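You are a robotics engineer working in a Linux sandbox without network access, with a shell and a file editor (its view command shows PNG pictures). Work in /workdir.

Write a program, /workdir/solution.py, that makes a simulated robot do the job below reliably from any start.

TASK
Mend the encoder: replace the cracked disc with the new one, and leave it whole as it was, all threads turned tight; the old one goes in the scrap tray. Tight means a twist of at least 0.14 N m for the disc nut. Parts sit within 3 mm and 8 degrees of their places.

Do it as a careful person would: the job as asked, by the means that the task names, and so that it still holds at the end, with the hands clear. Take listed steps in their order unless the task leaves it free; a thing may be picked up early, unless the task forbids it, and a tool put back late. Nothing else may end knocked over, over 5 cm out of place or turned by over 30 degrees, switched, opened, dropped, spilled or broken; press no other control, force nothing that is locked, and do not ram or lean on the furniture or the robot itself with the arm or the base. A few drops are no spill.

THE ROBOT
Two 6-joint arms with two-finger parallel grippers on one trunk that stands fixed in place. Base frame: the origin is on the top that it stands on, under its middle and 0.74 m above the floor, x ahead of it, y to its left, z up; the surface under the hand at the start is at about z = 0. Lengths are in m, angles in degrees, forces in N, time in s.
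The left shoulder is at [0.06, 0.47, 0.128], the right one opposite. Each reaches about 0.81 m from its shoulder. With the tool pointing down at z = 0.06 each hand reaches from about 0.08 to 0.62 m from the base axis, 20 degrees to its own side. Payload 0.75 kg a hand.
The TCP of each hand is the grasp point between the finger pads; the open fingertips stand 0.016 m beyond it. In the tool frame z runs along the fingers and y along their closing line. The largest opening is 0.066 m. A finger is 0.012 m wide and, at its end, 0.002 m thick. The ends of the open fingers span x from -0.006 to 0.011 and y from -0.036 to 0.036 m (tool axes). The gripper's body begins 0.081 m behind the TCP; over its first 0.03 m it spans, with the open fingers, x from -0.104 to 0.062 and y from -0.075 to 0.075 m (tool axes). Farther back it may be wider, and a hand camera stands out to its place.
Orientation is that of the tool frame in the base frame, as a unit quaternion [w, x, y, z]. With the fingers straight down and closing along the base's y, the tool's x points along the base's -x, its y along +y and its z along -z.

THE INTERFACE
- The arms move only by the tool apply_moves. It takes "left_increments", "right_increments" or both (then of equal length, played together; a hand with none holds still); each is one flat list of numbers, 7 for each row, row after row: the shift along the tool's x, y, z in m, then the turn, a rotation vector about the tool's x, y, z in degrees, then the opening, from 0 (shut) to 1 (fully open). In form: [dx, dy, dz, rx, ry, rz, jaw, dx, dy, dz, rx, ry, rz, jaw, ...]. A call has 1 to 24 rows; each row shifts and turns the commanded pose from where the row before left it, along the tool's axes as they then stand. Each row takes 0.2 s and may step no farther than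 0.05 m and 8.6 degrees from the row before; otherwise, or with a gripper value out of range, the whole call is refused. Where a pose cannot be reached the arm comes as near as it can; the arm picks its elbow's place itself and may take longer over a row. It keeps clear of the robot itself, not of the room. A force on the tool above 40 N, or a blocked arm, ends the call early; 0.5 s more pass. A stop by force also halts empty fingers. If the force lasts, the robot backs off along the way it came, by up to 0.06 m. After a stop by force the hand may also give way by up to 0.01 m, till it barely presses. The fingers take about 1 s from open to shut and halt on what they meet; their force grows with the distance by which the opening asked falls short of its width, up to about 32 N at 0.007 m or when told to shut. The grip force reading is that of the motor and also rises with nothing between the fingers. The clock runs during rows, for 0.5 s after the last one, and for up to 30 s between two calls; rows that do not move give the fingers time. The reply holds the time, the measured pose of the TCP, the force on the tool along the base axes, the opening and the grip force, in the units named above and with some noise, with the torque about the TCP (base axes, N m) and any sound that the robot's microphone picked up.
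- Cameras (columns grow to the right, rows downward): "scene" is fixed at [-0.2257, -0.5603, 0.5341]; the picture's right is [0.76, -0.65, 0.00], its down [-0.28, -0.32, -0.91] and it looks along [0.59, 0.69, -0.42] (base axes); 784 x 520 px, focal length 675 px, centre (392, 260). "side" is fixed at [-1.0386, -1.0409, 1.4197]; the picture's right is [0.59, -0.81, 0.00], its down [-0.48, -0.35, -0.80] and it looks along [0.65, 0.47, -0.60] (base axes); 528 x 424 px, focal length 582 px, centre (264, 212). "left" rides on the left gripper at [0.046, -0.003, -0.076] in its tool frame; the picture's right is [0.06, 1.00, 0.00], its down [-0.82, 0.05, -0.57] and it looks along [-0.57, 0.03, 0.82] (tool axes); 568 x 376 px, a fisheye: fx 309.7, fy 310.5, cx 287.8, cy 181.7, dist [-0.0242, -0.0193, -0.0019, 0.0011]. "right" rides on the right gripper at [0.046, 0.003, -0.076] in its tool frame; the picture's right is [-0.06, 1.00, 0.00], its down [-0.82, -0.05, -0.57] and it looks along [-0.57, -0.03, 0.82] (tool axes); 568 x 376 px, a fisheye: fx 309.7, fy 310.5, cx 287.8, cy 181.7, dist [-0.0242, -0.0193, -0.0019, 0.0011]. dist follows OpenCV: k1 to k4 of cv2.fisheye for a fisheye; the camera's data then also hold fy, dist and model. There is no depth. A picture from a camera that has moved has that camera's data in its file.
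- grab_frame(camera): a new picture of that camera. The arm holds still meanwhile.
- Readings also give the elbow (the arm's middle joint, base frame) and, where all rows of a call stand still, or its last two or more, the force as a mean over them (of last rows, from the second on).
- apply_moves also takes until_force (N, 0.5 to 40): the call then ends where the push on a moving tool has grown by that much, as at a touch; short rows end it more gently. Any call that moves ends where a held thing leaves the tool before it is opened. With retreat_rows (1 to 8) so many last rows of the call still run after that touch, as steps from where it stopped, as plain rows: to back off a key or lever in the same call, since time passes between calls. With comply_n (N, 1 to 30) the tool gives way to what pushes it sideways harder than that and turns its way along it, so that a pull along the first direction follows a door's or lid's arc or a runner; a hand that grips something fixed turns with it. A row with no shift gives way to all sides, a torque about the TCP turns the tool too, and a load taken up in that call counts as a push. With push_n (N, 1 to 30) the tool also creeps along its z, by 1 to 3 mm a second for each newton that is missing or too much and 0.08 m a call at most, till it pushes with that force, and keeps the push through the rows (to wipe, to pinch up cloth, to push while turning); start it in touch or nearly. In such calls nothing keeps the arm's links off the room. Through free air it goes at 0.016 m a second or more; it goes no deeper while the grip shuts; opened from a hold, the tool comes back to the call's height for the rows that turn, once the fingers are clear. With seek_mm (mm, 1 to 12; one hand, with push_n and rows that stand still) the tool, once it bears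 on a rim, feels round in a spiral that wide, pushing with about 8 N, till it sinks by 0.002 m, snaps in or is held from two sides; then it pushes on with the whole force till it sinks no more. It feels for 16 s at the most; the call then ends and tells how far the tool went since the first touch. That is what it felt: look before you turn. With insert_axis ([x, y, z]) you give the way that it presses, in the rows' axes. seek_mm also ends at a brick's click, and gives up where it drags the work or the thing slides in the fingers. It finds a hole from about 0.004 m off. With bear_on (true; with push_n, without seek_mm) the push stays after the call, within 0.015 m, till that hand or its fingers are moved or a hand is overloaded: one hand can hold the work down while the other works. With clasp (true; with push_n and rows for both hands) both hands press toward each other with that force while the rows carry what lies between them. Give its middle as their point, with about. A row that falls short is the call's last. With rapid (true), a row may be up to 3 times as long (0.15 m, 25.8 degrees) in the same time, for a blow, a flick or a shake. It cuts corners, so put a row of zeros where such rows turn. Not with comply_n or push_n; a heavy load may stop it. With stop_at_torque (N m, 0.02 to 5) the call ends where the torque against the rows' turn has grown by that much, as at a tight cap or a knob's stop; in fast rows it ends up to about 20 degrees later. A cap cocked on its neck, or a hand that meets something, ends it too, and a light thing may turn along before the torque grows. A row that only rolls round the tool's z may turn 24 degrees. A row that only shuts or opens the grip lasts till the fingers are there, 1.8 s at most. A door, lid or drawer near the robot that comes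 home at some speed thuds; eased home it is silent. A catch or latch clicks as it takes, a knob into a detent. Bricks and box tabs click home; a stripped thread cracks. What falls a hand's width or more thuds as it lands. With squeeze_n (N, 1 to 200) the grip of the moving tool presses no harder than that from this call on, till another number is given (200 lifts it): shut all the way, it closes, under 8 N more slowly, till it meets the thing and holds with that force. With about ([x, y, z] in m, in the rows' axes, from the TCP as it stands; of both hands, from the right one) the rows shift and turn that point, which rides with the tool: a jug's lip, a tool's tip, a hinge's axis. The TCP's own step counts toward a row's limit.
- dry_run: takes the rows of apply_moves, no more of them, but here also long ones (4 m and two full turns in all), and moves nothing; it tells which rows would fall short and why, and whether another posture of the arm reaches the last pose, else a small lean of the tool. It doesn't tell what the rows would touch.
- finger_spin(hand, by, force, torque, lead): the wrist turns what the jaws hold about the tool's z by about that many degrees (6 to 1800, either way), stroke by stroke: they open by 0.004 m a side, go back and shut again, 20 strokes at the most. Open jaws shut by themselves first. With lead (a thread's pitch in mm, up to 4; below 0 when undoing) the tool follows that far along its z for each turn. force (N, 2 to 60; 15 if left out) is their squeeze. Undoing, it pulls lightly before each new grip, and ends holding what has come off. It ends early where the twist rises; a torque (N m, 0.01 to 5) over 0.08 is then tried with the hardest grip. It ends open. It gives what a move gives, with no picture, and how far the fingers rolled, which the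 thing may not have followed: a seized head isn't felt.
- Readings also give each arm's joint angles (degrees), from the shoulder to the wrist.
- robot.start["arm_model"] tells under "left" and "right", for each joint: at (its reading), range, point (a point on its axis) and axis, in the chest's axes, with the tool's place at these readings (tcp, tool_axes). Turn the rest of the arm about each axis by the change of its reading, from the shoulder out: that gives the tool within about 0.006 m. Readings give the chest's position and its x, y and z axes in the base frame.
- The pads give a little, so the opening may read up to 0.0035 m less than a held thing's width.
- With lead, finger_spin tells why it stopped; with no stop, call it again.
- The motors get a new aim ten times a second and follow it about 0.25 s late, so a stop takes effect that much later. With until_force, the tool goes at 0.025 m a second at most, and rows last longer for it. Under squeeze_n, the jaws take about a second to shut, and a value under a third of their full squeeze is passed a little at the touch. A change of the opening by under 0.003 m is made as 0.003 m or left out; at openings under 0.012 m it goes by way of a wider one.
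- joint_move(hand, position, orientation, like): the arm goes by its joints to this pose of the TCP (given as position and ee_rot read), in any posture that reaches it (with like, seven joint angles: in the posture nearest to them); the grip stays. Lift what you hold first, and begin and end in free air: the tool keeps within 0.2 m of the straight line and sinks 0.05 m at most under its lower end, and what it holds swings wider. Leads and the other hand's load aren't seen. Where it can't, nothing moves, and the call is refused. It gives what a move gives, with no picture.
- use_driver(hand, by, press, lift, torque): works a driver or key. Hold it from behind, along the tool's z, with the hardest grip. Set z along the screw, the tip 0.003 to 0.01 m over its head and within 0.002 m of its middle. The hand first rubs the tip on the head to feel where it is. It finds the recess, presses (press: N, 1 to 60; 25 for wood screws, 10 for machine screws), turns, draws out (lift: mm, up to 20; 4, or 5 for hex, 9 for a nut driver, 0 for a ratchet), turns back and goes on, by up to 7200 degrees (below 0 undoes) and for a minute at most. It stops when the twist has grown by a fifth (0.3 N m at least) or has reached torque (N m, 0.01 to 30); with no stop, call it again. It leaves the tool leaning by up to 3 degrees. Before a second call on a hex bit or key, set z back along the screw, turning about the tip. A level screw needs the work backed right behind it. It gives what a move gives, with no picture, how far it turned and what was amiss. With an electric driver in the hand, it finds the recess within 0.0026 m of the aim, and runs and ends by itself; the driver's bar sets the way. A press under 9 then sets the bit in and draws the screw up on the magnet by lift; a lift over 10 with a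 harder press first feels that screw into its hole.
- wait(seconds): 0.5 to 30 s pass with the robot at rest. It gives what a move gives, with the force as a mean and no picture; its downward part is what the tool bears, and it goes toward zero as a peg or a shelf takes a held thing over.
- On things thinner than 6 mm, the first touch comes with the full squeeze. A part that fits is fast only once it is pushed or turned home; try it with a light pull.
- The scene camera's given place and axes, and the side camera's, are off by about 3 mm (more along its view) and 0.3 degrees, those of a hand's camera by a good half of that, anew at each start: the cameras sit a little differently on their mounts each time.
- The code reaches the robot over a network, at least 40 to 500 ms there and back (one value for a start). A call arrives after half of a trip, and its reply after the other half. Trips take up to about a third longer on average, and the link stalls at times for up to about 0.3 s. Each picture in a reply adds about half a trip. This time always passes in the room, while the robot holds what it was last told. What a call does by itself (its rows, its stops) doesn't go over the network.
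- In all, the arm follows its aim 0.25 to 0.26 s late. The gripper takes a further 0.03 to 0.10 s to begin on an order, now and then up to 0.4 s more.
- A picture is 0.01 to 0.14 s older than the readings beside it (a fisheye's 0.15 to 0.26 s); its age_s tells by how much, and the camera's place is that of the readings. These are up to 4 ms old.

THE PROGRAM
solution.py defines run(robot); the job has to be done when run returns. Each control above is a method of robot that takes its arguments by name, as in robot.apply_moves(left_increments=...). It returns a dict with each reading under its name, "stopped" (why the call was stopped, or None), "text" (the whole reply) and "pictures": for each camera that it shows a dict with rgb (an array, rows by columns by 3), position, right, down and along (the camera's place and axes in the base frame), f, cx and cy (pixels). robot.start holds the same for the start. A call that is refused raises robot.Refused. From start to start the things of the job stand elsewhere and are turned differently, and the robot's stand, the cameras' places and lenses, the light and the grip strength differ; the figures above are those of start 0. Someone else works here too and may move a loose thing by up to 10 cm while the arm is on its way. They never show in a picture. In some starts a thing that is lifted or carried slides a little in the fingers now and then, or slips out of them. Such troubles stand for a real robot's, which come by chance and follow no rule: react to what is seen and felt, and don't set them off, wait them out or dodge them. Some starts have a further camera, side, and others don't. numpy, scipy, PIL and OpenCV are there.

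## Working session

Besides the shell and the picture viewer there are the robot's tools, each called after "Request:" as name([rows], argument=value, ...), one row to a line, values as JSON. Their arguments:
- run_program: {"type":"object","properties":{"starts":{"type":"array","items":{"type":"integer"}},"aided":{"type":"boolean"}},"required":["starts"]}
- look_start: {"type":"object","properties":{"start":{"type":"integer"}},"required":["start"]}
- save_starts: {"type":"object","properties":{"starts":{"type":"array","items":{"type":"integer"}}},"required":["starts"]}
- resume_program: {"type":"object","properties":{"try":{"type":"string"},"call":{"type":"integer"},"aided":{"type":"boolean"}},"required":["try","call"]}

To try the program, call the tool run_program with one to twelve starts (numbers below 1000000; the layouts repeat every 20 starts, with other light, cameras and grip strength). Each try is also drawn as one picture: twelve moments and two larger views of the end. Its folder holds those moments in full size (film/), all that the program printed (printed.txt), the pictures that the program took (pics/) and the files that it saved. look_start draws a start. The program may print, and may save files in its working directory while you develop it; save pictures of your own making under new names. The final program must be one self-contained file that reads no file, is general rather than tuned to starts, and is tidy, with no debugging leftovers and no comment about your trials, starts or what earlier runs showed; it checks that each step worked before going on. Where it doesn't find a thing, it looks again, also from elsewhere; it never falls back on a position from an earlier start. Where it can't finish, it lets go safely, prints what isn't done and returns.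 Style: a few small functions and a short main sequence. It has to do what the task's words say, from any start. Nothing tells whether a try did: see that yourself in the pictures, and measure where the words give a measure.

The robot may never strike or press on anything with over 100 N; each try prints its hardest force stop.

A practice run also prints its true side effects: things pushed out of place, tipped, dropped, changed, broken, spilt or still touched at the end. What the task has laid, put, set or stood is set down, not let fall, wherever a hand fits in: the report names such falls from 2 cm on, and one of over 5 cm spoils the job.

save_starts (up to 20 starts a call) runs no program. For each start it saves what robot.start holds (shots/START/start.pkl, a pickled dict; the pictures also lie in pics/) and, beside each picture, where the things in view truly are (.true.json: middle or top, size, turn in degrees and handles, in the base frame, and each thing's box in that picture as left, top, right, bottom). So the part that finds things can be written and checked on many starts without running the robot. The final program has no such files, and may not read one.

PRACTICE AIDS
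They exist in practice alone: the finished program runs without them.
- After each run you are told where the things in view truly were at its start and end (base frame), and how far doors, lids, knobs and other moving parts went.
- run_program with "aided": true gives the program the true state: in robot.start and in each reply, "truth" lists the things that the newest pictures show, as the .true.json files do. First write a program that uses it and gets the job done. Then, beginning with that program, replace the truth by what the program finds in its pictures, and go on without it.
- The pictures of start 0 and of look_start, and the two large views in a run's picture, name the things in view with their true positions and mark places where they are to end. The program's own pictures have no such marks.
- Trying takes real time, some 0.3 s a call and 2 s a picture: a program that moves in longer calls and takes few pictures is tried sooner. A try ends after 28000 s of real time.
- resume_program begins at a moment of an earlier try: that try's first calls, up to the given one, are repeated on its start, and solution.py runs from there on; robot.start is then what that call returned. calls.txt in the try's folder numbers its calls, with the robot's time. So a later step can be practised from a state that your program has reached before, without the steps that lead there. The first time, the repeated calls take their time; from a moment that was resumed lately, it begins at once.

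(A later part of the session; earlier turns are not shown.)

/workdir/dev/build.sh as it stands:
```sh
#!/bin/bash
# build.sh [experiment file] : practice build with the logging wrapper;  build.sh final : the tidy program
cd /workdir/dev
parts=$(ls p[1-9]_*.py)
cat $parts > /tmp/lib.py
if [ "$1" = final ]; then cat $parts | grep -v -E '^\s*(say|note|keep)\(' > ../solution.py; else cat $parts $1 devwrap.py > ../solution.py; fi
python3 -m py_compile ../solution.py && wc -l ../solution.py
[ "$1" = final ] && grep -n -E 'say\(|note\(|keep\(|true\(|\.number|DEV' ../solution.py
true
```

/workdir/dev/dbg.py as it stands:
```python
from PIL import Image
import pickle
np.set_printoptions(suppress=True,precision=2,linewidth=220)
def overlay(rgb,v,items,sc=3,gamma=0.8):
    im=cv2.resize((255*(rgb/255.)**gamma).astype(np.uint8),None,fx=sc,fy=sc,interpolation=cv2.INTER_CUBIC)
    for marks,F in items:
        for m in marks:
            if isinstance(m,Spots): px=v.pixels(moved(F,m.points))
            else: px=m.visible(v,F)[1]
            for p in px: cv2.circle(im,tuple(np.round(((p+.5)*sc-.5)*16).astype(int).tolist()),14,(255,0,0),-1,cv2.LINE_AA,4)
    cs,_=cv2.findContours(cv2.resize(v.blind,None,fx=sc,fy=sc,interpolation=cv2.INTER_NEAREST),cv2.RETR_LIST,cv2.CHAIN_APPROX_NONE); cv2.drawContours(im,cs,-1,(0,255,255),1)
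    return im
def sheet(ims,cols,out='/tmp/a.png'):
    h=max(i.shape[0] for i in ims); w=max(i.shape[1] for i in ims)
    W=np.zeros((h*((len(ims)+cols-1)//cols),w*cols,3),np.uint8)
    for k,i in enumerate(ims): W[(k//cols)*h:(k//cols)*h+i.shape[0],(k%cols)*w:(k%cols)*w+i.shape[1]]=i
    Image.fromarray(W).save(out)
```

```bash
cd /workdir/dev; cat p4_arm.py
```

```text
# ---------------------------------------------------------------- an arm

JOINTS = [0, 1, 3, 4, 5, 6]
FULL_OPENING = 0.066
PAD = 0.0015
TIPS = (PAD, 0, 0.016)
SLACK = np.r_[0.0001, 0.0001, 0.0015, np.radians([1.6, 1.6, 1.6])]
DEAD_BAND = np.array([0.09, 1.0, 0.36, 0.1, 0.18, 0.18])
SAG = np.array([0, 0.7, -0.2, 0, 0, 0])
STRETCH = 0.592
ROLL_LIMIT = 165
SAFE_HEIGHT = 0.2
FELT = 7
ASKEW = 8
SLID = 0.005
ROUGHLY = dict(across=0.01, height=0.012, angle=3)


def upright(place, yaw=0.0, lean=0.0):
    """A pose of the tool with the fingers down, or leaning away from the camera's side."""
    return pose(place, (0, 0, yaw)) @ pose(turn=(0, 180 + lean, 0))


class Arm:
    """An arm, steered in true coordinates.

    Its joints truly stand at their readings plus a bias, which the pictures tell. Each sticks until
    its command leads it by its dead band; lead keeps track of where in that band the command lies.
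    """

    def __init__(self, robot, hand):
        self.robot, self.hand = robot, hand
        model, chest = robot.start['arm_model'][hand], np.array(robot.start['chest position'])
        self.zero, self.points = np.array(model['at'])[JOINTS], np.array(model['point'])[JOINTS] + chest
        self.axes = np.array(model['axis'])[JOINTS]
        self.axes /= np.linalg.norm(self.axes, axis=1, keepdims=True)
        self.home = pose(model['tcp'] + chest, turn_of(np.array(model['tool_axes']).T))
        self.shoulder, self.side = self.points[1], np.sign(self.points[1, 1])
        self.bias, self.lead = np.zeros(6), np.zeros(6)
        self.opening, self.held, self.in_hand, self.snapped = FULL_OPENING, None, None, False
        self.read(robot.start)
        self.bench, self.mount = None, None

    def forward(self, joints, spot=(0, 0, 0)):
        """The tool's pose at these joint angles, and how a spot on it moves per degree of each."""
        chain, columns = np.eye(4), []
        for point, axis, angle in zip(self.points, self.axes, joints - self.zero):
            columns.append((moved(chain, point), chain[:3, :3] @ axis))
            chain = chain @ about(point, np.r_[0, 0, 0, axis * angle])
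        tool = chain @ self.home
        return tool, np.radians([np.r_[np.cross(axis, moved(tool, spot) - point), axis] for point, axis in columns]).T

    def inverse(self, target, joints):
        for _ in range(40):
            tool, slopes = self.forward(joints)
            miss = np.r_[target[:3, 3] - tool[:3, 3], np.radians(turn_of(target @ np.linalg.inv(tool)))]
            if np.linalg.norm(miss) < 1e-6:
                break
            step = np.linalg.solve(slopes.T @ slopes + 1e-8 * np.eye(6), slopes.T @ miss)
            joints = joints + step * min(1, 15 / np.abs(step).max())
            joints[2] = max(joints[2], 5)
        return joints

    def read(self, reply):
        w, x, y, z = reply[self.hand + '_ee_rot']
        self.reading = pose(reply[self.hand + '_position'], Rotation.from_quat([x, y, z, w]).as_rotvec(degrees=True))
        self.joints = self.inverse(self.reading, np.array(reply[self.hand + '_joint angles'])[JOINTS])
        self.gap = reply[self.hand + '_finger_gap']
        self.force = np.array(reply[self.hand + '_wrist_force'])
        self.twist = np.array(reply[self.hand + '_wrist_torque']) @ self.reading[:3, 2]
        self.stopped = reply['stopped']
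        self.snapped |= 'snap' in (reply.get('heard') or '')

    @property
    def tool(self):
        return self.forward(self.joints + self.bias)[0]

    @property
    def place(self):
        return self.tool[:3, 3]

    @property
    def yaw(self):
        return yaw_of(self.tool)

    @property
    def wrist(self):
        """The angle of the last joint about the tool's z."""
        return -self.side * self.joints[5]

    def wrist_at(self, target):
        x, y, _ = target[:3, 3] - self.shoulder
        return (np.degrees(np.arctan2(y, x)) - yaw_of(target) + 180) % 360 - 180

    def reaches(self, target):
        wrist = moved(target @ np.linalg.inv(self.home), self.points[4])
        return np.linalg.norm(wrist - self.shoulder) < STRETCH

    def leaned(self, target):
        """The pose, with the tool leaning outward as far as the arm needs to get there."""
        across = np.cross(target[:3, 3] - self.shoulder, [0, 0, 1])
        for angle in range(0, 46, 3):
            out = about(target[:3, 3], np.r_[0, 0, 0, angle * across / np.linalg.norm(across)]) @ target
            if self.reaches(out):
                break
        return out

    def aim(self, target):
        """The joints' readings for a pose. The stiffer joints stay put where the others come near enough."""
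        goal = self.inverse(target, self.joints + self.bias) - self.bias
        slopes = self.forward(goal + self.bias, TIPS)[1] / SLACK[:, None]
        wanted = slopes @ (goal - self.joints)
        for moving in ([0, 4], [0, 3, 4, 5], [0, 2, 4], [0, 2, 3, 4, 5]):
            change = np.zeros(6)
            change[moving] = np.linalg.lstsq(slopes[:, moving], wanted, rcond=None)[0]
            left = wanted - slopes @ change
            if max(np.linalg.norm(left[:3]), np.linalg.norm(left[3:])) < 1:
                return self.joints + change
        return goal

    @staticmethod
    def taken_up(motion, lead):
        way = np.sign(motion)
        return np.where(np.abs(motion) > 0.06, way * np.maximum(DEAD_BAND, way * lead), lead * [1, 0, 1, 1, 1, 1])

    def play(self, rows, free=True, **options):
        """Runs rows of six increments and an opening, and notes how far the command then leads."""
        frame, before = self.forward(self.joints + self.lead - SAG)[0], self.reading
        flat = [float(value) for row in rows for value in (*row[:6], np.clip(row[6] / FULL_OPENING, 0, 1))]
        self.read(self.robot.apply_moves(**{self.hand + '_increments': flat}, **options))
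        for row in rows:
            frame = frame @ pose(row[:3], row[3:6])
        if 'push_n' in options:
            frame = pose(self.reading[:3, 3] - before[:3, 3]) @ frame
        self.lead = self.inverse(frame, self.joints) - self.joints + SAG
        if 'measured one' in (self.stopped or ''):
            self.lead = SAG.copy()
        elif free or self.stopped:
            self.lead = self.lead.clip(-DEAD_BAND, DEAD_BAND)
        if self.held and self.gap < self.held.width - 0.006:
            part, self.held = self.held, None
            part.place, part.lost = self.place * [1, 1, 0], True
            raise Mishap(f'the {part.name} slipped out of the fingers')

    def drive(self, goal, speed=0.04, rest=2, **options):
        """One straight move toward these joint readings, with the dead bands taken up first."""
        lead = self.taken_up(goal - self.joints, self.lead)
        now, taut, end = (self.forward(q - SAG)[0] for q in (self.joints + self.lead, self.joints + lead, goal + lead))
        way, turn = end[:3, 3] - taut[:3, 3], turn_of(end @ np.linalg.inv(taut))
        count = int(np.ceil(max(np.linalg.norm(way) / speed, np.linalg.norm(turn) / 7, 1e-3)))
        steps = np.r_[np.ones(count), [0.5, 0.2] if np.linalg.norm(way) > 0.015 else []]
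        frames = [now] + [pose(now[:3, 3] + 0.5 * (taut - now)[:3, 3], turn_of(taut))] * int(np.linalg.norm((taut - now)[:3, 3]) > 0.04)
        frames += [about(taut[:3, 3], np.r_[way, turn] * share) @ taut for share in np.r_[0, np.cumsum(steps)] / steps.sum()]
        changes = [np.linalg.inv(a) @ b for a, b in zip(frames, frames[1:])] + [np.eye(4)] * rest
        rows = [[*change[:3, 3], *turn_of(change), self.opening] for change in changes]
        for first in range(0, len(rows), 24):
            self.play(rows[first:first + 24], **options)
            if self.stopped:
                break

    def shift(self, target, **options):
        self.drive(self.aim(target), **options)

    def dip(self, depth):
        """Lowers the tool by the shoulder alone. That is straight down at the shaft, which is as high as the shoulder."""
        self.drive(self.joints - np.eye(6)[1] * depth / self.forward(self.joints)[1][2, 1], speed=0.003, free=False)

    def miss(self, target):
        """How far the fingertips are from a pose: across, in height, and in angle."""
        off = moved(self.tool, TIPS) - moved(target, TIPS)
        return np.hypot(*off[:2]), abs(off[2]), np.linalg.norm(turn_of(target @ np.linalg.inv(self.tool)))

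    def go(self, target, across=0.002, height=0.003, angle=2.2, tries=5, **options):
        """Moves until the tool reads to be at the pose."""
        for _ in range(tries):
            if np.all(np.less(self.miss(target), (across, height, angle))):
                return True
            self.shift(target, **options)
            if self.stopped:
                return False
        return np.all(np.less(self.miss(target), (across, height, angle)))

    def travel(self, target, **limits):
        """Goes to a pose, over the top of the servo unless it is near."""
        if self.miss(target)[0] > 0.03 or self.miss(target)[2] > 25:
            if self.place[2] < SAFE_HEIGHT:
                self.rise(SAFE_HEIGHT - self.place[2], rest=0)
            if abs(self.wrist_at(target) - self.wrist) > 100:
                self.roll(self.wrist_at(target))
            if target[2, 3] < SAFE_HEIGHT:
                self.shift(self.leaned(pose((0, 0, SAFE_HEIGHT - target[2, 3])) @ target), rest=0)
        self.go(self.leaned(target), **limits)

    def rest(self):
        self.travel(upright((0.25, 0.33 * self.side, 0.28)), **ROUGHLY)

    def rise(self, height, **options):
        self.shift(self.leaned(pose((0, 0, height)) @ self.tool), **options)

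    def roll(self, to, advance=0.0, pace=24, **options):
        """Rolls the last joint to this angle about the pads' middle, advancing by so much for each turn."""
        angle = to - self.wrist
        count = int(np.ceil(abs(angle) / pace))
        step = about(np.array([PAD, 0, 0]), np.array([0, 0, advance / 360, 0, 0, 1]) * angle / count)
        self.play([[*step[:3, 3], *turn_of(step), self.opening]] * count, **options)

    def hold(self, rows, **options):
        self.play([[0, 0, 0, 0, 0, 0, self.opening]] * rows, **options)

    def jaws(self, opening, **options):
        self.opening = opening
        self.hold(1, **options)

    def picture(self):
        return self.robot.grab_frame(camera=self.hand)['pictures'][self.hand]

    def calibrate(self, shots):
        """Learns the bench's colour and, from the fingertips, the camera's true place on the hand."""
        pictures = [picture for picture, _ in shots]
        mounts = [np.linalg.inv(self.forward(joints)[0]) @ camera_pose(picture) for picture, joints in shots]
        self.bench = bench_colour(pictures)
        self.mount = pose(np.median([m[:3, 3] for m in mounts], axis=0), np.median([turn_of(m) for m in mounts], axis=0))
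        lightest = dict(pictures[0], rgb=np.max([p['rgb'] for p in pictures], axis=0))
        view = View(lightest, self.bench, np.eye(4), self.mount, self.gap)
        view.fingers[:] = 0
        tips = [Edge((FINGERTIP + [0, self.gap / 2, 0]) * [1, side, 1], (-1, 0, 0), 0.15, noise=1.0, closed=False) for side in (1, -1)]
        steps = np.arange(-0.006, 0.0061, 0.0005)
        seen, _ = search(view, tips, np.eye(4), np.array([pose((x, y, 0)) for x in steps for y in steps]))
        seen, agree = fit(view, tips, seen, [0.002, 0.002, 0.002, 0, 0, 0], (4, 3, 2))
        if min(agree) > 0.6:
            self.mount = np.linalg.inv(seen) @ self.mount

    def view(self, picture, joints):
        return View(picture, self.bench, self.forward(joints + self.bias)[0], self.mount, self.gap)

    def look(self):
        return self.view(self.picture(), self.joints)

    def anchor(self, view, joints, seen, true):
        """Sets the bias so that what the view has seen at one pose lies at its true one."""
        view.set_tool(true @ np.linalg.inv(seen) @ view.tool)
        self.bias = self.inverse(view.tool, joints + self.bias) - joints

    def load(self):
        """The bodies of the held part, as they lie now."""
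        return [moved(self.tool @ self.in_hand, body) for body in self.held.bodies] if self.held else []

    def holds_well(self):
        return tilt_of(self.in_hand) > 180 - ASKEW and self.in_hand[2, 3] < self.held.grip + SLID

    def underside(self):
        return (self.tool @ self.in_hand)[:3, 3]

    def holding_at(self, place, yaw):
        """The tool's pose that has the held part upright at this place."""
        return pose(place, (0, 0, yaw)) @ np.linalg.inv(self.in_hand)

    def settle(self):
        """Lets the tool sink until it bears lightly on something."""
        still = 0
        for _ in range(12):
            before = self.place[2]
            self.hold(5, push_n=3)
            still = still + 1 if before - self.place[2] < 0.001 else 0
            if still > (0 if self.force[2] > FELT else 2):
                break
        self.hold(3, push_n=1)

    def is_stopped(self, depth):
        """Whether something keeps the tool from going this far down, or up. It feels in small steps."""
        start, way = self.place[2], np.sign(depth)
        for _ in range(16):
            before = self.place[2]
            self.dip(0.0025 * way)
            if (start - self.place[2]) / depth > 1:
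                return False
            if self.force[2] * way > FELT and abs(before - self.place[2]) < 0.001:
                break
        return True
```

```bash
cd /workdir/dev; cat p5_bench.py
```

```text
# ---------------------------------------------------------------- finding things

SERVO_SPREAD = [0.004] * 3 + [2] * 3
SERVO_PIVOT = (0, 0, 0.13)
GRIPPER_BODY = [(x, y, -0.081) for x in np.linspace(-0.104, 0.062, 8) for y in np.linspace(-0.075, 0.075, 7)]
KNUCKLES = [(0, -0.045, 0), (0, 0.045, 0)]


def apart(a, b):
    return np.linalg.norm((np.asarray(a) - b)[..., :2], axis=-1)


def shifts(reach, step, heights=(0,)):
    steps = np.arange(-reach, reach + step / 2, step)
    return np.array([pose((x, y, z)) for x in steps for y in steps for z in heights])


def on_map(layer, points):
    return map_coordinates(layer, np.moveaxis((points - MAP[0, 0])[..., :2] / CELL, -1, 0), order=1, mode='nearest')


def depth_in(mask):
    """How far each cell lies inside a mask."""
    return cv2.distanceTransform(mask.astype(np.uint8), cv2.DIST_L2, 5) * CELL


def blue_patches(view):
    """The size and the middle of each patch that may be the fitted cover."""
    *tints, seen = view.from_above(0.135)
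    count, labels = cv2.connectedComponents((seen & (is_blue(*tints) > 0.5)).astype(np.uint8))
    patches = [MAP[labels == k] for k in range(1, count)]
    return [(len(cells), cells.mean(axis=0)) for cells in patches if len(cells) * CELL ** 2 > 0.001]


def fit_servo(view, guesses, cover_on):
    """The servo's pose near one of some expected ones, or None if the picture bears none out."""
    marks, angles = servo_marks(cover_on), range(-8, 9, 2)
    tilts = np.array([about(moved(guesses[0], SERVO_PIVOT), np.r_[0, 0, 0, a, b, 0]) for a in angles for b in angles])
    best = sorted((search(view, marks[:2], guess, tilts, 3) for guess in guesses), key=lambda pair: -pair[1])[:2]
    fits = [fit(view, marks, frame, SERVO_SPREAD, (8, 5, 3), SERVO_PIVOT) for frame in [guesses[0]] + [pair[0] for pair in best]]
    frame, agree = fit(view, marks, max(fits, key=lambda pair: sum(pair[1]))[0], SERVO_SPREAD, (3, 2), SERVO_PIVOT)
    say('   servo', view.number, np.array(agree), moved(frame, SERVO_PIVOT) * 1000, turn_of(frame))
    return frame if agree[0] > 0.75 and max(agree[1:3]) > 0.7 else None


def find_servo(view, guess):
    """The pose of a covered servo that stands about here and is turned in any way, or None."""
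    top = servo_marks(True)[3:]
    frame, _ = search(view, top, pose(guess), shifts(0.04, 0.004), 4)
    frame, _ = fit(view, top, frame, [0.01] * 3 + [0] * 3, (10, 6, 3))
    return fit_servo(view, [frame @ pose(turn=(0, 0, yaw)) for yaw in range(-90, 90, 5)], True)


def sight(view, part, behind):
    """The places where a view shows something of this part's size and tint lying on the bench or in a tray."""
    *tints, seen = view.from_above(part.height / 2, behind)
    beyond = np.hypot(*np.mgrid[-45:46, -45:46]) * CELL - part.radius
    inner, outer = np.float32(beyond < 0), np.float32((beyond > 0.006) & (beyond < 0.016 + part.height / 4))

    def total(layer, kernel):
        return cv2.filter2D(np.float32(layer * seen), -1, kernel, borderType=cv2.BORDER_CONSTANT)

    tint = part.tint(*tints)
    score = (total(tint, inner) / (total(1, inner) + 1)
             - total(np.maximum(tint, 1 - is_ground(*tints)), outer) / (total(1, outer) + 1))
    score *= (total(1, inner) > 0.6 * inner.sum()) & (total(1, outer) > 0.3 * outer.sum())
    peaks = (score > 0.55) & (score == cv2.dilate(score, np.ones((21, 21))))
    say('   sight', view.number, part.name, MAP[peaks][:, :2].ravel() * 1000, score[peaks], f'{score.max():.2f}')
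    return MAP[peaks][np.argsort(-score[peaks])]


def measure(view, part, frame, spread, reach=0.008, lower=0.003):
    """A part's pose near an expected one, or None if the picture doesn't bear it out."""
    frame, _ = search(view, part.marks, frame, shifts(reach, 0.001, np.arange(-lower, 0.004, 0.003)))
    frame, agree = fit(view, part.marks, frame, spread, (4, 3, 2), (0, 0, part.height / 2))
    say('   measure', view.number, part.name, np.array(agree), frame[:3, 3] * 1000, turn_of(frame))
    note(view, part.name, frame)
    return frame if agree[0] > 0.7 else None


def spot(view, part, places):
    """A part's pose at the first of these places where the picture bears it out, or None."""
    frames = (measure(view, part, pose(place), [0.004, 0.004, 0.006, 1, 1, 0]) for place in places)
    return next((frame for frame in frames if frame is not None), None)


class Bench:
    """The two arms, and what their cameras have shown of the bench."""

    def __init__(self, robot):
        self.arms = [Arm(robot, 'right'), Arm(robot, 'left')]
        self.cover, self.nut = make_cover(), make_nut()
        self.old, self.new = make_disc('cracked disc', is_copper, True), make_disc('new disc', is_steel, False)
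        self.parts = [self.cover, self.nut, self.old, self.new]
        self.servo = self.worker = self.clearance = None
        self.bare, self.red, self.barred = np.zeros((3, *MAP.shape[:2]), bool)

    def use(self, arm):
        """Makes room for an arm."""
        for other in self.arms:
            if other is not arm:
                other.rest()
        return arm

    def peer(self, arm, place):
        """A picture from high over a place, and the joint angles that go with it."""
        self.use(arm).travel(upright((*place[:2], 0.27)), **ROUGHLY)
        return arm.picture(), arm.joints

    def survey(self):
        """Finds the servo with each hand, and learns where the bench is clear."""
        views = []
        for arm in self.arms:
            shots = [self.peer(arm, (x, y * arm.side)) for x, y in ((0.29, 0.13), (0.19, 0.13), (0.09, 0.13), (0, 0.22))]
            arm.calibrate(shots)
            further = [(x, y * arm.side) for y in (0.03, 0.23) for x in (0.14, 0.24)]
            while not self.first_fix(arm, shots):
                if not further:
                    raise Trouble('the servo was not found')
                shots.append(self.peer(arm, further.pop(0)))
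            views += [arm.view(*shot) for shot in shots]
        self.draw_maps(views)
        self.worker = self.nearest(self.servo[:3, 3])
        self.hunt(self.new, views)

    def first_fix(self, arm, shots):
        views = [(arm.view(*shot), shot[1]) for shot in shots]
        patches = [(size, guess, *view) for view in views for size, guess in blue_patches(view[0])]
        for _, guess, view, joints in sorted(patches, key=lambda patch: -patch[0]):
            seen = find_servo(view, guess)
            if seen is None:
                continue
            if self.servo is None:
                level = about(view.tool[:3, 3], np.r_[0, 0, 0, np.degrees(np.cross(seen[:3, 2], [0, 0, 1]))]) @ seen
                self.servo = pose(level[:3, 3] * [1, 1, 0], turn_of(level) * [0, 0, 1])
            if seen[:3, 0] @ self.servo[:3, 0] < 0:
                seen = seen @ pose(turn=(0, 0, 180))
            arm.anchor(view, joints, seen, self.servo)
            say('first fix', arm.hand, self.servo[:3, 3] * 1000, turn_of(self.servo), 'bias', arm.bias)
            return True
        return False

    def draw_maps(self, views):
        """Maps the bare bench, the red tray, and how far each cell is from what the gripper's body could meet."""
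        taken = np.zeros_like(self.bare)
        for view in views:
            *tints, seen = view.from_above(0, self.servo_bodies())
            self.bare |= seen & (is_bench(*tints) > 0.5)
            self.red |= seen & (is_red(*tints) > 0.5)
            taken |= seen & (is_ground(*tints) < 0.5)
        tall = depth_in(depth_in(~taken) < 0.005) > 0.04
        self.barred = depth_in(~tall) < 0.04
        tall = cv2.dilate(tall.astype(np.uint8), np.ones((1, 41))) > 0
        self.clearance = np.min([apart(MAP, self.axis(0)) - 0.04, apart(MAP, 0) - 0.05, depth_in(~tall) - depth_in(tall)], axis=0)

    def nearest(self, place):
        return min(self.arms, key=lambda arm: apart(arm.shoulder, place))

    def room(self, places, yaw, lean=0):
        """How well a hand that is low at these places clears what stands round them."""
        places, turned = np.asarray(places)[..., None, :], upright((0, 0, 0), yaw, lean)
        room = on_map(self.clearance, places + moved(turned, GRIPPER_BODY)).min(axis=-1)
        if not (self.cover.fitted or self.cover.lost):
            beside = apart(places + moved(turned, KNUCKLES), self.cover.place).min(axis=-1) - self.cover.radius
            room = np.minimum(room, np.where(apart(places, self.cover.place)[..., 0] > self.cover.radius, beside, 1))
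        return np.minimum(room, 0.004 if lean else 0.03) - 1e-4 * (abs(yaw) + lean)

    def stance(self, arm, place, leans=(0, 15, 30)):
        """The yaw and the lean that suit a hand best at a place on the bench."""
        def merit(stance):
            tool = upright(np.add(place, [0, 0, 0.02]), *stance)
            return arm.reaches(tool) and abs(arm.wrist_at(tool)) < 150, self.room(place, *stance)

        return max(((yaw, lean) for yaw in range(-180, 180, 15) for lean in leans), key=merit)

    def inspect(self, place, arm=None):
        """Looks at a place from above, and brings the maps up to date there. Gives the view."""
        arm = arm or self.nearest(place)
        view = arm.view(*self.peer(arm, np.add(place, [0.015 if arm.held else -0.02, 0, 0])))
        *tints, seen = view.from_above(0, self.servo_bodies() + arm.load())
        near = seen & (apart(MAP, place) < 0.05)
        self.bare[near] = is_bench(*tints)[near] > 0.5
        self.red[seen] = is_red(*tints)[seen] > 0.5
        note(view, 'inspect', pose(place))
        return view

    @staticmethod
    def stands(near):
        """Places to look at, from the nearest on."""
        places = [(x, y, 0) for x in (0, 0.1, 0.2, 0.3) for y in (-0.3, -0.18, -0.06, 0.06, 0.18, 0.3)]
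        return [near] + sorted((p for p in places if apart(p, 0) > 0.11), key=lambda p: apart(p, near))

    def free_place(self, arms):
        """A bare place near the servo which these arms reach with ease."""
        depth = depth_in(self.bare & ~self.barred)
        places = MAP[::4, ::4][depth[::4, ::4] > 0.035]
        places = np.array([p for p in places if all(arm.reaches(upright(p + [0, 0, 0.035])) for arm in arms)])
        if not len(places):
            raise Trouble('no place on the bench is free')
        merit = np.max([self.room(places, yaw) for yaw in range(-90, 91, 15)], axis=0) + np.minimum(on_map(depth, places), 0.06) / 2
        merit -= 0.05 * apart(places, self.axis(0)) + 0.3 * np.maximum(np.abs(places[:, 0] - 0.15) - 0.12, 0)
        for arm in arms:
            merit -= 0.2 * np.maximum(np.abs(apart(places, arm.shoulder) - 0.37) - 0.08, 0)
        for part in self.parts:
            if not part.fitted and not any(arm.held is part for arm in arms):
                merit -= 0.5 * np.maximum(0.08 + part.radius - apart(places, part.place), 0)
        return places[merit.argmax()]

    def scrap_depth(self):
        """How far each cell lies inside the red tray."""
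        red = depth_in(depth_in(~self.red) < 0.012) > 0.012
        tray = np.zeros(red.shape, np.uint8)
        outlines = cv2.findContours(red.astype(np.uint8), cv2.RETR_EXTERNAL, cv2.CHAIN_APPROX_SIMPLE)[0]
        for outline in sorted(outlines, key=cv2.contourArea)[-1:]:
            cv2.fillConvexPoly(tray, cv2.convexHull(outline), 1)
        return depth_in(tray)

    def scrap_place(self, arm=None):
        """The middle of the scrap tray, which is looked for unless enough of it is mapped."""
        stands = self.stands(MAP[np.unravel_index(self.scrap_depth().argmax(), self.red.shape)] if self.red.any() else self.axis(0))
        for stand in stands:
            depth = self.scrap_depth()
            if depth.max() > 0.04:
                return MAP[depth > depth.max() - 0.003].mean(axis=0) + [0, 0, 0.004]
            if arm is None or self.nearest(stand) is arm:
                self.inspect(stand, arm)
        raise Trouble('the scrap tray was not found')

    def hunt(self, part, views=()):
        """Looks for a part, first in these views, then where it was last and farther and farther from there."""
        if part.place is not None and apart(part.place, self.axis(0)) < 0.04 and self.is_on_servo(part):
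            return
        for view in chain(views, map(self.inspect, self.stands(self.axis(0) if part.place is None else part.place))):
            places = sight(view, part, self.servo_bodies())
            frame = spot(view, part, [place for place in places if on_map(self.clearance, place[None]) > 0.01])
            if frame is not None:
                part.place, part.lost = frame[:3, 3] * [1, 1, 0], False
                say('found', part.name, part.place * 1000, true(part.name))
                return
        raise Trouble(f'the {part.name} was not found')

    def is_on_servo(self, part):
        """Looks whether a lost part has fallen onto the shaft, and notes its height if so."""
        self.use(self.worker).travel(upright(self.axis(SAFE_HEIGHT)), **ROUGHLY)
        frame = spot(self.worker.look(), part, [self.axis(part.seat), self.axis(part.mouth)])
        if frame is not None and apart(frame[:3, 3], self.axis(0)) < 0.006:
            part.fitted, part.lost, part.level = True, False, np.clip(frame[2, 3], part.seat, part.mouth)
        return part.fitted

    def fix(self, arm):
        """Looks at the servo, if need be from aside, and corrects the arm's bias by it. Gives the view."""
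        stand = arm.tool
        for aside in (0, 0.07, -0.07, 0.1, -0.1):
            if aside:
                arm.travel(upright(self.axis(SAFE_HEIGHT) + [-0.025, aside * arm.side, 0]), **ROUGHLY)
            view = arm.look()
            clear = view.blind
            view.hide(arm.load())
            top = servo_marks(self.cover.fitted)[-1 if self.cover.fitted else 0]
            shifted, _ = search(view, [top], self.servo, shifts(0.02, 0.002, (-0.008, 0, 0.008)), 3)
            seen = fit_servo(view, [self.servo, shifted], self.cover.fitted)
            if seen is not None:
                arm.anchor(view, arm.joints, seen, self.servo)
                note(view, 'servo+cover' if self.cover.fitted else 'servo', self.servo)
                view.blind = clear
                if aside:
                    arm.travel(stand, speed=0.015)
                return view
        raise Trouble('the servo could not be made out')

    def servo_bodies(self):
        top = drum(0.028, 0.1, 0.146 if self.cover.fitted else 0.125)
        return [moved(self.servo, body) for body in (PLATE, block(0.03, 0.03, 0, 0.1), top)]

    def axis(self, height):
        """The point of the servo's axis at this height."""
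        return moved(self.servo, (0, 0, height))
```

```bash
cd /workdir/dev; cat p6_job.py; cat devwrap.py
```

```text
# ---------------------------------------------------------------- handling parts

def grip_pose(part, place, stance=(0, 0), above=0.0):
    return upright(np.add(place, [0, 0, part.grip - 0.01]), *stance) @ pose((-PAD, 0, -0.01 - above))


def clear_of(part):
    """How far over its grip pose the hand has to be for the fingertips to be clear of a part."""
    return part.height + 0.024 - part.grip


def open_for(arm, part):
    arm.held, opening = None, min(part.width + 0.016, FULL_OPENING)
    if arm.opening != opening:
        arm.jaws(opening)


def grip(arm, part, place, stance=(0, 0), across=0.0012):
    """Lowers the open fingers round a part and shuts them."""
    arm.go(grip_pose(part, place, stance), across, 0.002, speed=0.015)
    in_hand = np.linalg.inv(arm.tool) @ pose(place, (0, 0, arm.yaw))
    arm.jaws(0, squeeze_n=part.squeeze)
    say('grip', part.name, f'gap {arm.gap * 1000:.1f}', in_hand[:3, 3] * 1000)
    if abs(arm.gap - part.width) > 0.002:
        release(arm, part)
        raise Mishap(f'the fingers missed the {part.name}')
    in_hand[1, 3] = 0
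    arm.held, arm.in_hand = part, in_hand


def release(arm, part):
    open_for(arm, part)
    arm.rise(clear_of(part) + 0.015, speed=0.015)


def pick_up(bench, arm, part):
    """Picks a part up from the bench, looking at it twice on the way down."""
    stance = bench.stance(arm, part.place)
    say('stance', part.name, stance, bench.room(part.place, *stance))
    open_for(bench.use(arm), part)
    arm.travel(grip_pose(part, part.place, stance, clear_of(part) + 0.06), **ROUGHLY)
    view, part.lost = arm.look(), True
    places = [place for place in sight(view, part, bench.servo_bodies()) if apart(place, part.place) < 0.03]
    frame = spot(view, part, places + [part.place])
    if frame is not None:
        arm.go(grip_pose(part, frame[:3, 3], stance, clear_of(part) + 0.003))
        frame = measure(arm.look(), part, frame, [0.003, 0.003, 0.004, 1, 1, 0], 0.004)
    if frame is None:
        raise Mishap(f'the {part.name} is not where it was')
    part.place = frame[:3, 3]
    grip(arm, part, part.place, stance)
    part.lost = False
    arm.rise(0.03, speed=0.015)


def set_down(bench, arm, choose):
    """Stands the held part at the place that choose gives, once a look has borne the choice out."""
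    part, place = arm.held, choose()
    for _ in range(6):
        bench.inspect(place, arm)
        seen, place = place, choose()
        say('choose', seen * 1000, place * 1000)
        if apart(seen, place) > 0.025:
            continue
        yaw, _ = bench.stance(arm, place, [0])
        arm.travel(arm.holding_at(place + [0, 0, 0.02], yaw), across=0.004, height=0.005)
        if not arm.stopped:
            arm.settle()
        say('set down', part.name, arm.underside() * 1000, arm.force, true(part.name))
        if arm.underside()[2] < place[2] + 0.018:
            part.place = arm.underside()
            return release(arm, part)
        bench.barred |= apart(MAP, place) < 0.04
        arm.rise(0.05)
    raise Trouble(f'there is nowhere to put the {part.name}')


def put_aside(bench, arm, arms):
    set_down(bench, arm, lambda: bench.free_place(arms))


def grip_fitted(bench, part):
    arm, place = bench.use(bench.worker), bench.axis(part.level)
    open_for(arm, part)
    over = grip_pose(part, place, above=max(clear_of(part), SHAFT_TOP + 0.026 - part.level - part.grip))
    arm.travel(pose((0, 0, 0.015)) @ over, **ROUGHLY)
    bench.fix(arm)
    arm.go(over)
    bench.fix(arm)
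    grip(arm, part, place)


def turn_nut(bench, to, **options):
    """One stroke of the wrist, which follows the thread."""
    arm, start = bench.worker, bench.worker.wrist
    arm.roll(to, PITCH, **options)
    bench.nut.level -= (arm.wrist - start) / 360 * PITCH
    say('stroke', f'level {bench.nut.level * 1000:.1f} twist {arm.twist:.2f} gap {arm.gap * 1000:.1f}', (arm.underside() - bench.axis(0)) * 1000, true('nut'))


def regrip_nut(bench, at):
    """Lets go of the nut and takes it again with the wrist rolled back."""
    arm, nut = bench.worker, bench.nut
    arm.drive(arm.joints, rest=0)
    open_for(arm, nut)
    arm.roll(at)
    grip(arm, nut, bench.axis(nut.level), (arm.yaw, 0), 0.002)


def unscrew(bench):
    arm, nut = bench.worker, bench.nut
    for _ in range(12):
        turn_nut(bench, -ROLL_LIMIT)
        if nut.level > nut.seat + 0.0048 and not arm.is_stopped(-0.004):
            return
        regrip_nut(bench, ROLL_LIMIT)
    raise Trouble('the nut does not come off')


def take_off(bench, part):
    arm = bench.worker
    grip_fitted(bench, part)
    home = arm.wrist
    if part is bench.nut:
        unscrew(bench)
    part.fitted, part.place = False, bench.axis(0)
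    arm.rise(SHAFT_TOP + 0.025 - arm.underside()[2], speed=0.008)
    if part is bench.nut:
        arm.roll(home)


def fetch(bench, arm, part):
    """Gets a part into an arm's fingers, by way of the other arm if this one doesn't reach it."""
    while arm.held is not part or not arm.holds_well():
        holder = next((other for other in bench.arms if other.held is part), None)
        if holder:
            put_aside(bench, holder, [holder, arm])
            pick_up(bench, arm, part)
        elif part.fitted:
            take_off(bench, part)
        elif part.lost:
            bench.hunt(part)
        else:
            pick_up(bench, arm if apart(arm.shoulder, part.place) < 0.55 else bench.nearest(part.place), part)


def line_up(bench, offset):
    """Brings the held part over the shaft, just short of where it meets the servo."""
    arm, part = bench.worker, bench.worker.held
    gripped, height = arm.in_hand, part.mouth + 0.005
    arm.travel(arm.holding_at(bench.axis(SHAFT_TOP + 0.018), 0), across=0.004, height=0.004)
    for _ in range(5):
        view = bench.fix(arm)
        frame = measure(view, part, view.tool @ gripped, [0.003, 0.001, 0.003, 0, 2, 0], 0.004, 0.009)
        if frame is not None:
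            arm.in_hand = np.linalg.inv(view.tool) @ frame
        if frame is None or not arm.holds_well():
            say('moved in hand', arm.in_hand[:3, 3] * 1000, tilt_of(arm.in_hand), true(part.name))
            put_aside(bench, arm, [arm])
            raise Mishap(f'the {part.name} has moved in the fingers')
        target = arm.holding_at(bench.axis(height) + [offset, 0, 0], 0)
        say('line up', (frame[:3, 3] - bench.axis(height)) * 1000, turn_of(frame), 'in hand', arm.in_hand[:3, 3] * 1000, true(part.name))
        if np.all(np.less(arm.miss(target), (0.0009, 0.003, 2.5))):
            break
        arm.go(target, 0.0007, 0.0022, tries=6, speed=0.01)


def put_on(bench, part, is_on):
    """Lowers a part onto the servo, a little to either side in turn, until is_on says that it is on."""
    arm = bench.worker
    fetch(bench, arm, part)
    for offset in (0, 0, 0.0015, -0.0015):
        line_up(bench, offset)
        arm.is_stopped(arm.underside()[2] - part.mouth + 0.005)
        say('lowered', (arm.underside() - bench.axis(0)) * 1000, arm.force, true(part.name))
        if is_on():
            part.fitted = True
            return
        arm.rise(SHAFT_TOP + 0.015 - arm.underside()[2], speed=0.008)
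    raise Trouble(f'the {part.name} does not go on')


def seat(bench, part):
    """Slides a part down onto its seat, and checks that it lies there."""
    arm = bench.worker

    def is_home():
        arm.settle()
        say('pressed', (arm.underside() - bench.axis(0)) * 1000, arm.force, true(part.name))
        return arm.underside()[2] < part.seat + 0.0035

    if not part.fitted:
        put_on(bench, part, is_home)
        release(arm, part)
    frame = measure(bench.fix(arm), part, pose(bench.axis(part.seat)), [0.003, 0.003, 0.004, 2, 2, 0], 0.003)
    say('check', frame is not None and ((frame[:3, 3] - bench.axis(part.seat)) * 1000, tilt_of(frame)), true(part.name))
    if frame is None or np.linalg.norm(frame[:3, 3] - bench.axis(part.seat)) > 0.004 or tilt_of(frame) > 6:
        raise Trouble(f'the {part.name} does not lie on its seat')


def tighten(arm, idle):
    """Turns on in small steps while the twist rises. Gives the most that it has come to."""
    twists = [0, 0, 0]
    while len(twists) < 20 and arm.wrist < ROLL_LIMIT + 5 and np.mean(twists[-3:]) < 1.35 * TIGHT:
        arm.roll(arm.wrist + 3, pace=1.5)
        twists.append(-arm.twist - idle)
        if len(twists) > 6 and np.mean(twists[-3:]) < 0.04:
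            break
    say('twist', idle, np.array(twists[3:]), true('nut'))
    return np.convolve(twists, np.ones(3) / 3, 'valid').max()


# ---------------------------------------------------------------- the job

def park(bench, part):
    fetch(bench, bench.worker, part)
    put_aside(bench, bench.worker, [bench.worker])


def scrap(bench, part):
    arm = bench.nearest(bench.scrap_place())
    fetch(bench, arm, part)
    set_down(bench, arm, lambda: bench.scrap_place(arm))
    places = sight(bench.inspect(part.place), part, bench.servo_bodies())
    say('scrap check', [(p * 1000, on_map(bench.scrap_depth(), p[None])) for p in places])
    if not np.any(on_map(bench.scrap_depth(), places) > 0.012):
        part.lost = True
        raise Mishap(f'the {part.name} is not seen in the scrap tray')


def screw_on(bench, nut):
    arm = bench.worker

    def has_taken():
        home, nut.level = arm.wrist, SHAFT_TOP - 0.0025
        turn_nut(bench, ROLL_LIMIT, pace=14, stop_at_torque=0.08)
        if arm.is_stopped(-0.003):
            return True
        arm.rise(0.01)
        arm.roll(home)
        return False

    if nut.fitted:
        grip_fitted(bench, nut)
    else:
        put_on(bench, nut, has_taken)
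    idle = [0.05]
    for _ in range(12):
        regrip_nut(bench, -ROLL_LIMIT)
        turn_nut(bench, ROLL_LIMIT, pace=14, stop_at_torque=0.06)
        if not arm.stopped:
            idle.append(-arm.twist)
        elif tighten(arm, np.median(idle)) > 1.15 * TIGHT:
            arm.drive(arm.joints, rest=0)
            return release(arm, nut)
    raise Trouble('the nut does not get tight')


def snap_on(bench, cover):
    """Seats the cover and presses on its top until it is heard to snap."""
    arm = bench.worker
    arm.snapped = False
    seat(bench, cover)
    arm.jaws(0.02)
    top = upright(bench.axis(cover.seat + cover.height + TIPS[2])) @ pose((-PAD, 0, 0))
    arm.go(pose((0, 0, 0.006)) @ top)
    arm.settle()
    for force in (16, 22, 28):
        if not arm.snapped:
            arm.hold(10, push_n=force)
            say('push', force, arm.force, (arm.place - top[:3, 3]) * 1000, true('cover'))
    arm.hold(8, push_n=1)
    arm.rise(0.04)
    if not arm.snapped:
        raise Trouble('the cover was not heard to snap')


def attempt(step, *arguments):
    for tries_left in range(4, -1, -1):
        try:
            return step(*arguments)
        except Mishap as mishap:
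            if not tries_left:
                raise
            print(f'Once more, as {mishap}.')


def let_go(bench, arm):
    """Frees a hand: what it holds stays on the servo if it is fitted, and else is put down."""
    try:
        if arm.held and not arm.held.fitted:
            put_aside(bench, arm, [arm])
    except Trouble:
        if arm.held:
            arm.settle()
    if arm.held:
        release(arm, arm.held)


def run(robot):
    bench = Bench(robot)
    keep(bench)
    steps = [('finding the servo and the new disc', Bench.survey),
             ('taking the cover off', park, bench.cover),
             ('taking the nut off', park, bench.nut),
             ('scrapping the cracked disc', scrap, bench.old),
             ('fitting the new disc', seat, bench.new),
             ('tightening the nut', screw_on, bench.nut),
             ('closing the cover', snap_on, bench.cover)]
    try:
        while steps:
            attempt(steps[0][1], bench, *steps[0][2:])
            steps.pop(0)
        print('The encoder is mended.')
    except (Trouble, robot.Refused) as trouble:
        print(f'Stopped, as {trouble}. Not done: ' + ', '.join(step[0] for step in steps) + '.')
    for arm in bench.arms:
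        let_go(bench, arm)
        arm.rest()


# ---- practice only
import pickle, atexit, time as _time
np.set_printoptions(suppress=True, precision=2, linewidth=220)
DEV = dict(calls=[], views=[], truth={}, clock=0)
class Logged:
    def __init__(s, robot):
        s.robot, s.start, s.Refused = robot, robot.start, robot.Refused
        DEV['start'] = {k: v for k, v in robot.start.items() if k != 'pictures'}
        s.note(robot.start)
    def note(s, r):
        for t in r.get('truth') or []: DEV['truth'][t['name']] = t
        DEV['clock'] = r.get('clock', DEV['clock'])
    def __getattr__(s, name):
        def call(**kw):
            snapshot(); r = getattr(s.robot, name)(**kw); s.note(r)
            DEV['calls'].append((name, kw, {k: v for k, v in r.items() if k != 'pictures'}))
            extra = [l for l in r['text'].split('\n') if l.startswith(('heard', 'stopped'))]
            if extra: say('  #', len(DEV['calls']), ' | '.join(extra)[:150])
            return r
        return call
_LOG = open('log.txt', 'w')
def say(*a): print(f"[{DEV['clock']:.0f}s #{len(DEV['calls'])}]", *a, file=_LOG, flush=True)
_print = print
def print(*a, **k):
    _print(*a, **k)
    if 'file' not in k: say('PRINT', *a)
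def true(name):
    t = DEV['truth'].get({'nut': 'disc nut', 'cover': 'encoder cover'}.get(name, name)); return t and (t['centre'], t['yaw'], t['tilt'])
_look = Arm.view
def _view(self, picture, joints):
    v = _look(self, picture, joints)
    v.number = len(DEV['views'])
    DEV['views'].append(dict(picture=dict(picture, rgb=cv2.imencode('.png', picture['rgb'])[1]), bench=self.bench, tool=v.tool, mount=self.mount, gap=self.gap, hand=self.hand, joints=joints, bias=self.bias, call=len(DEV['calls']),
                             held=self.held and self.held.name, in_hand=self.in_hand, truth=dict(DEV['truth'])))
    return v
Arm.view = _view
_shift = Arm.shift
DEV['shifts'] = []
def _logged_shift(self, target, *a, **k):
    q0, l0 = self.joints, self.lead; goal = self.aim(target)
    try: _shift(self, target, *a, **k)
    finally: DEV['shifts'].append(dict(hand=self.hand, q0=q0, lead0=l0, goal=goal, q1=self.joints, lead1=self.lead, off=moved(self.tool,TIPS)-moved(target,TIPS), k=k, stopped=self.stopped, call=len(DEV['calls']), F=self.force))
Arm.shift = _logged_shift
DEV['notes'] = []
def note(view, name, frame): DEV['notes'].append((view.number, name, frame, view.tool))
DEV['states'] = {}
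def keep(bench): DEV_BENCH.append(bench)
DEV_BENCH = []
def snapshot():
    if not DEV_BENCH: return
    b = DEV_BENCH[0]
    DEV['states'][len(DEV['calls'])] = dict(
        servo=b.servo, worker=b.worker and b.worker.hand,
        things={t.name: (t.place, t.fitted, t.level, t.lost) for t in b.parts},
        arms={a.hand: dict(bias=a.bias, lead=a.lead, opening=a.opening, held=a.held and a.held.name, in_hand=a.in_hand, bench=a.bench, mount=a.mount) for a in b.arms})
    DEV['maps'] = dict(bare=b.bare, red=b.red, clearance=b.clearance, barred=b.barred)
_run = run
def run(robot):
    try: _run(Logged(robot))
    finally: snapshot(); pickle.dump(DEV, open('dev.pkl', 'wb'))
```

```bash
cd /workdir/dev; cat e21.py; tail -60 ../runs/032_start17/log.txt; cat notes.py; ./build.sh
```

```text
def run(robot):
    b = Bench(robot); keep(b); b.survey(); arm = b.worker; rng = np.random.default_rng()
    for part in (b.cover, b.nut, b.old):
        try:
            for k in range(4):
                attempt(fetch, b, arm, part)
                place = b.free_place([arm]); z = rng.choice([.2, .27]); a = rng.uniform(0, 6.28); d = np.array([np.cos(a), np.sin(a), 0])
                arm.travel(upright(place + [0, 0, z] - d * .09), **ROUGHLY)
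                step = arm.tool[:3, :3].T @ d * .04; w = rng.normal(0, 3, 3); o = part.width + .02
                arm.held = None
                arm.play([[*step, *w, 0]] * 1 + [[*step, *w, o]] * 3); arm.opening = o
                part.place, part.lost = arm.place * [1, 1, 0], True
                b.inspect(place, arm); t = true(part.name)
                print('DROP', part.name, z, np.round((np.array(t[0]) - place) * 1000), t[1:])
                if t[2] > 20: break
            else:
                attempt(park, b, part)
        except Trouble as e: print('TROUBLE', e)
[240s #129]    measure 36 nut [0.68 1.   1.  ] [  32.48 -159.48   -2.57] [0.   0.15 0.  ]
[240s #129]    measure 36 nut [0.68 1.   1.  ] [  32.47 -159.47   -2.61] [0.01 0.16 0.  ]
[240s #129] PRINT Once more, as the nut is not where it was.
[245s #132]    sight 37 nut [  34. -160.   36. -160.] [0.74 0.74] 0.74
[245s #132]    measure 37 nut [0.81 1.   1.  ] [  32.54 -160.91    1.07] [-0.01 -0.03  0.  ]
[245s #132] found nut [  32.54 -160.91    0.  ] ([0.024, -0.157, 0.007], 76.0, 0)
[245s #132] stance nut (-15, 30) -0.0005000000000000004
[250s #135]    sight 38 nut [  32. -160.] [0.93] 0.93
[250s #135]    measure 38 nut [0.69 1.   1.  ] [  32.47 -159.66   -2.52] [0.04 0.13 0.  ]
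[250s #135]    measure 38 nut [0.68 1.   1.  ] [  32.4  -159.65   -2.76] [0.05 0.15 0.  ]
[250s #135] PRINT TROUBLE the nut is not where it was
[258s #140]    servo 39 [0.99 1.   1.  ] [234.02 -74.57 129.79] [-0.05 -0.07 -0.96]
[261s #142]    servo 40 [1.   0.99 1.  ] [234.05 -74.75 130.09] [ 0.01 -0.03 -1.01]
[267s #145] grip cracked disc gap 16.9 [ 1.13  0.82 19.98]
[276s #149]   # 149 heard: thud
[278s #151] PRINT DROP cracked disc 0.2 [  2. -58.   7.] (-111.0, 0)
[281s #153]    sight 42 cracked disc [ 126. -220.  128. -220.  128. -218.] [0.75 0.75 0.75] 0.75
[281s #153]    measure 42 cracked disc [1.   1.   0.87 0.92] [ 129.01 -224.18   -4.88] [0.11 0.02 0.  ]
[281s #153] found cracked disc [ 129.01 -224.18   -0.  ] ([0.122, -0.218, 0.007], -111.0, 0)
[281s #153] stance cracked disc (0, 0) 0.03
[288s #157]    sight 43 cracked disc [ 126. -222.  128. -222.] [0.79 0.79] 0.79
[288s #157]    measure 43 cracked disc [1.   1.   0.94 0.89] [ 130.04 -222.82   -4.8 ] [-0.02 -0.06  0.  ]
[290s #159]    measure 44 cracked disc [1.   1.   0.98 0.92] [ 130.53 -223.04   -2.75] [-0.04 -0.29 -0.  ]
[295s #161] grip cracked disc gap 16.5 [ 1.5   0.52 19.9 ]
[304s #165]   # 165 heard: thud
[306s #167] PRINT DROP cracked disc 0.2 [-41. -72.   7.] (-123.0, 0)
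[314s #170]    sight 46 cracked disc [118. -18. 118. -16.] [0.62 0.62] 0.62
[314s #170]    measure 46 cracked disc [1.   1.   0.7  0.88] [115.16 -19.59  -3.53] [ 0.07 -0.03  0.  ]
[314s #170] found cracked disc [115.16 -19.59  -0.  ] ([0.103, -0.016, 0.007], -123.0, 0)
[314s #170] stance cracked disc (45, 30) -0.0035000000000000005
[325s #175]    sight 47 cracked disc [] [] 0.46
[325s #175]    measure 47 cracked disc [1.   1.   0.71 0.86] [114.42 -16.85   0.04] [ 0.21 -0.33  0.  ]
[330s #178]    measure 48 cracked disc [1.   1.   0.9  0.82] [115.06 -17.33   0.54] [ 0.  -0.7  0. ]
[335s #181] grip cracked disc gap 16.7 [-4.02  0.23 19.42]
[344s #185] choose [ 120. -152.    0.] [ 120. -152.    0.]
[364s #195] set down cracked disc [ 111.09 -141.47   -1.64] [0.1 0.8 5.3] ([0.101, -0.137, 0.007], 145.0, 1)
[367s #197] stance cracked disc (-45, 0) 0.008993710820162433
[374s #201]    sight 50 cracked disc [ 112. -140.  112. -138.] [0.79 0.79] 0.79
[374s #201]    measure 50 cracked disc [0.99 1.   0.79 0.97] [ 113.06 -141.04   -3.98] [ 0.15 -0.07  0.  ]
[377s #203]    measure 51 cracked disc [1.   0.96 0.94 0.94] [ 113.68 -141.2    -2.21] [-0.1  -0.27  0.  ]
[381s #205] grip cracked disc gap 16.5 [ 1.32 -0.42 21.03]
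[390s #209]   # 209 heard: thud
[393s #211] PRINT DROP cracked disc 0.2 [-53. -50.   7.] (-178.0, 0)
[401s #214]    sight 53 cracked disc [102.   0. 102.   2. 104.   2.] [0.64 0.64 0.64] 0.64
[401s #214]    measure 53 cracked disc [1.   1.   0.88 0.71] [102.74   0.11  -2.54] [0.12 0.1  0.  ]
[401s #214] found cracked disc [102.74   0.11  -0.  ] ([0.091, 0.006, 0.007], -178.0, 0)
[401s #214] stance cracked disc (30, 30) -0.002
[412s #219]    sight 54 cracked disc [] [] 0.38
[412s #219]    measure 54 cracked disc [1.   1.   0.85 0.8 ] [101.83   4.29  -0.34] [ 0.03 -0.1   0.  ]
[416s #222]    measure 55 cracked disc [0.99 1.   0.75 0.76] [102.89   4.24   0.4 ] [-0.2  -0.42  0.  ]
[421s #224] grip cracked disc gap 16.5 [-5.08  0.27 20.5 ]
[428s #228] choose [ 120. -152.    0.] [ 120. -152.    0.]
[452s #240] set down cracked disc [ 111.29 -140.35   -1.69] [-0.9 -1.4  4. ] ([0.102, -0.137, 0.007], 104.0, 0)
[456s #242] stance cracked disc (-45, 0) 0.008746210978631373
[462s #246]    sight 57 cracked disc [ 110. -140.  112. -140.] [0.78 0.78] 0.78
[462s #246]    measure 57 cracked disc [1.   1.   0.94 0.97] [ 112.34 -142.32   -4.34] [ 0.03 -0.15  0.  ]
[465s #248]    measure 58 cracked disc [1.   1.   0.9  0.96] [ 112.62 -142.3    -2.15] [-0.07 -0.34  0.  ]
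[470s #250] grip cracked disc gap 16.5 [ 2.06  0.29 19.66]
[479s #254]   # 254 heard: thud
[483s #257] PRINT DROP cracked disc 0.2 [ 10. 343.  22.] (101.0, 71)
exec(open('/workdir/dev/load.py').read())
# notes.py RUN view... : overlays
D=load(sys.argv[1]); parts={p.name:p for p in (make_cover(),make_nut(),make_disc('cracked disc',0,0),make_disc('new disc',0,0))}
ims=[]; nums=[int(a) for a in sys.argv[2:]] or sorted({n[0] for n in D['notes']})
for k in nums:
    v=mkview(D['views'][k]); items=[]; im=None
    for n,name,F,tool in D['notes']:
        if n==k and name!='inspect':
            F=v.tool@np.linalg.inv(tool)@F
            items.append((servo_marks(name!='servo') if name.startswith('servo') else parts[name].marks,F))
    im=overlay(v.rgb,v,items,2); cv2.putText(im,str(k),(10,40),0,1.2,(255,255,0),2)
    ims.append(im[:560,200:940] if len(nums)>2 else im)
sheet(ims,min(3,len(ims)) if len(ims)!=4 else 2)
1317 ../solution.py
```

```bash
cd /workdir/dev; cat load.py | head -60; python3 notes.py 032_start17 37 38; ls /tmp/*.png
```

```text
import sys,pickle
sys.path.insert(0,'/tmp')
exec(open('/tmp/lib.py').read())
exec(open('/workdir/dev/dbg.py').read())
def load(d):
    return pickle.load(open(f'/workdir/runs/{d}/dev.pkl','rb'))
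def mkview(e):
    p=dict(e['picture'],rgb=cv2.imdecode(e['picture']['rgb'],1))
    v=View(p,e['bench'],e['tool'],e['mount'],e['gap']); v.rgb=p['rgb']; v.e=e
    return v
/tmp/a.png
/tmp/b.png
/tmp/sc0.png
/tmp/sc10.png
```

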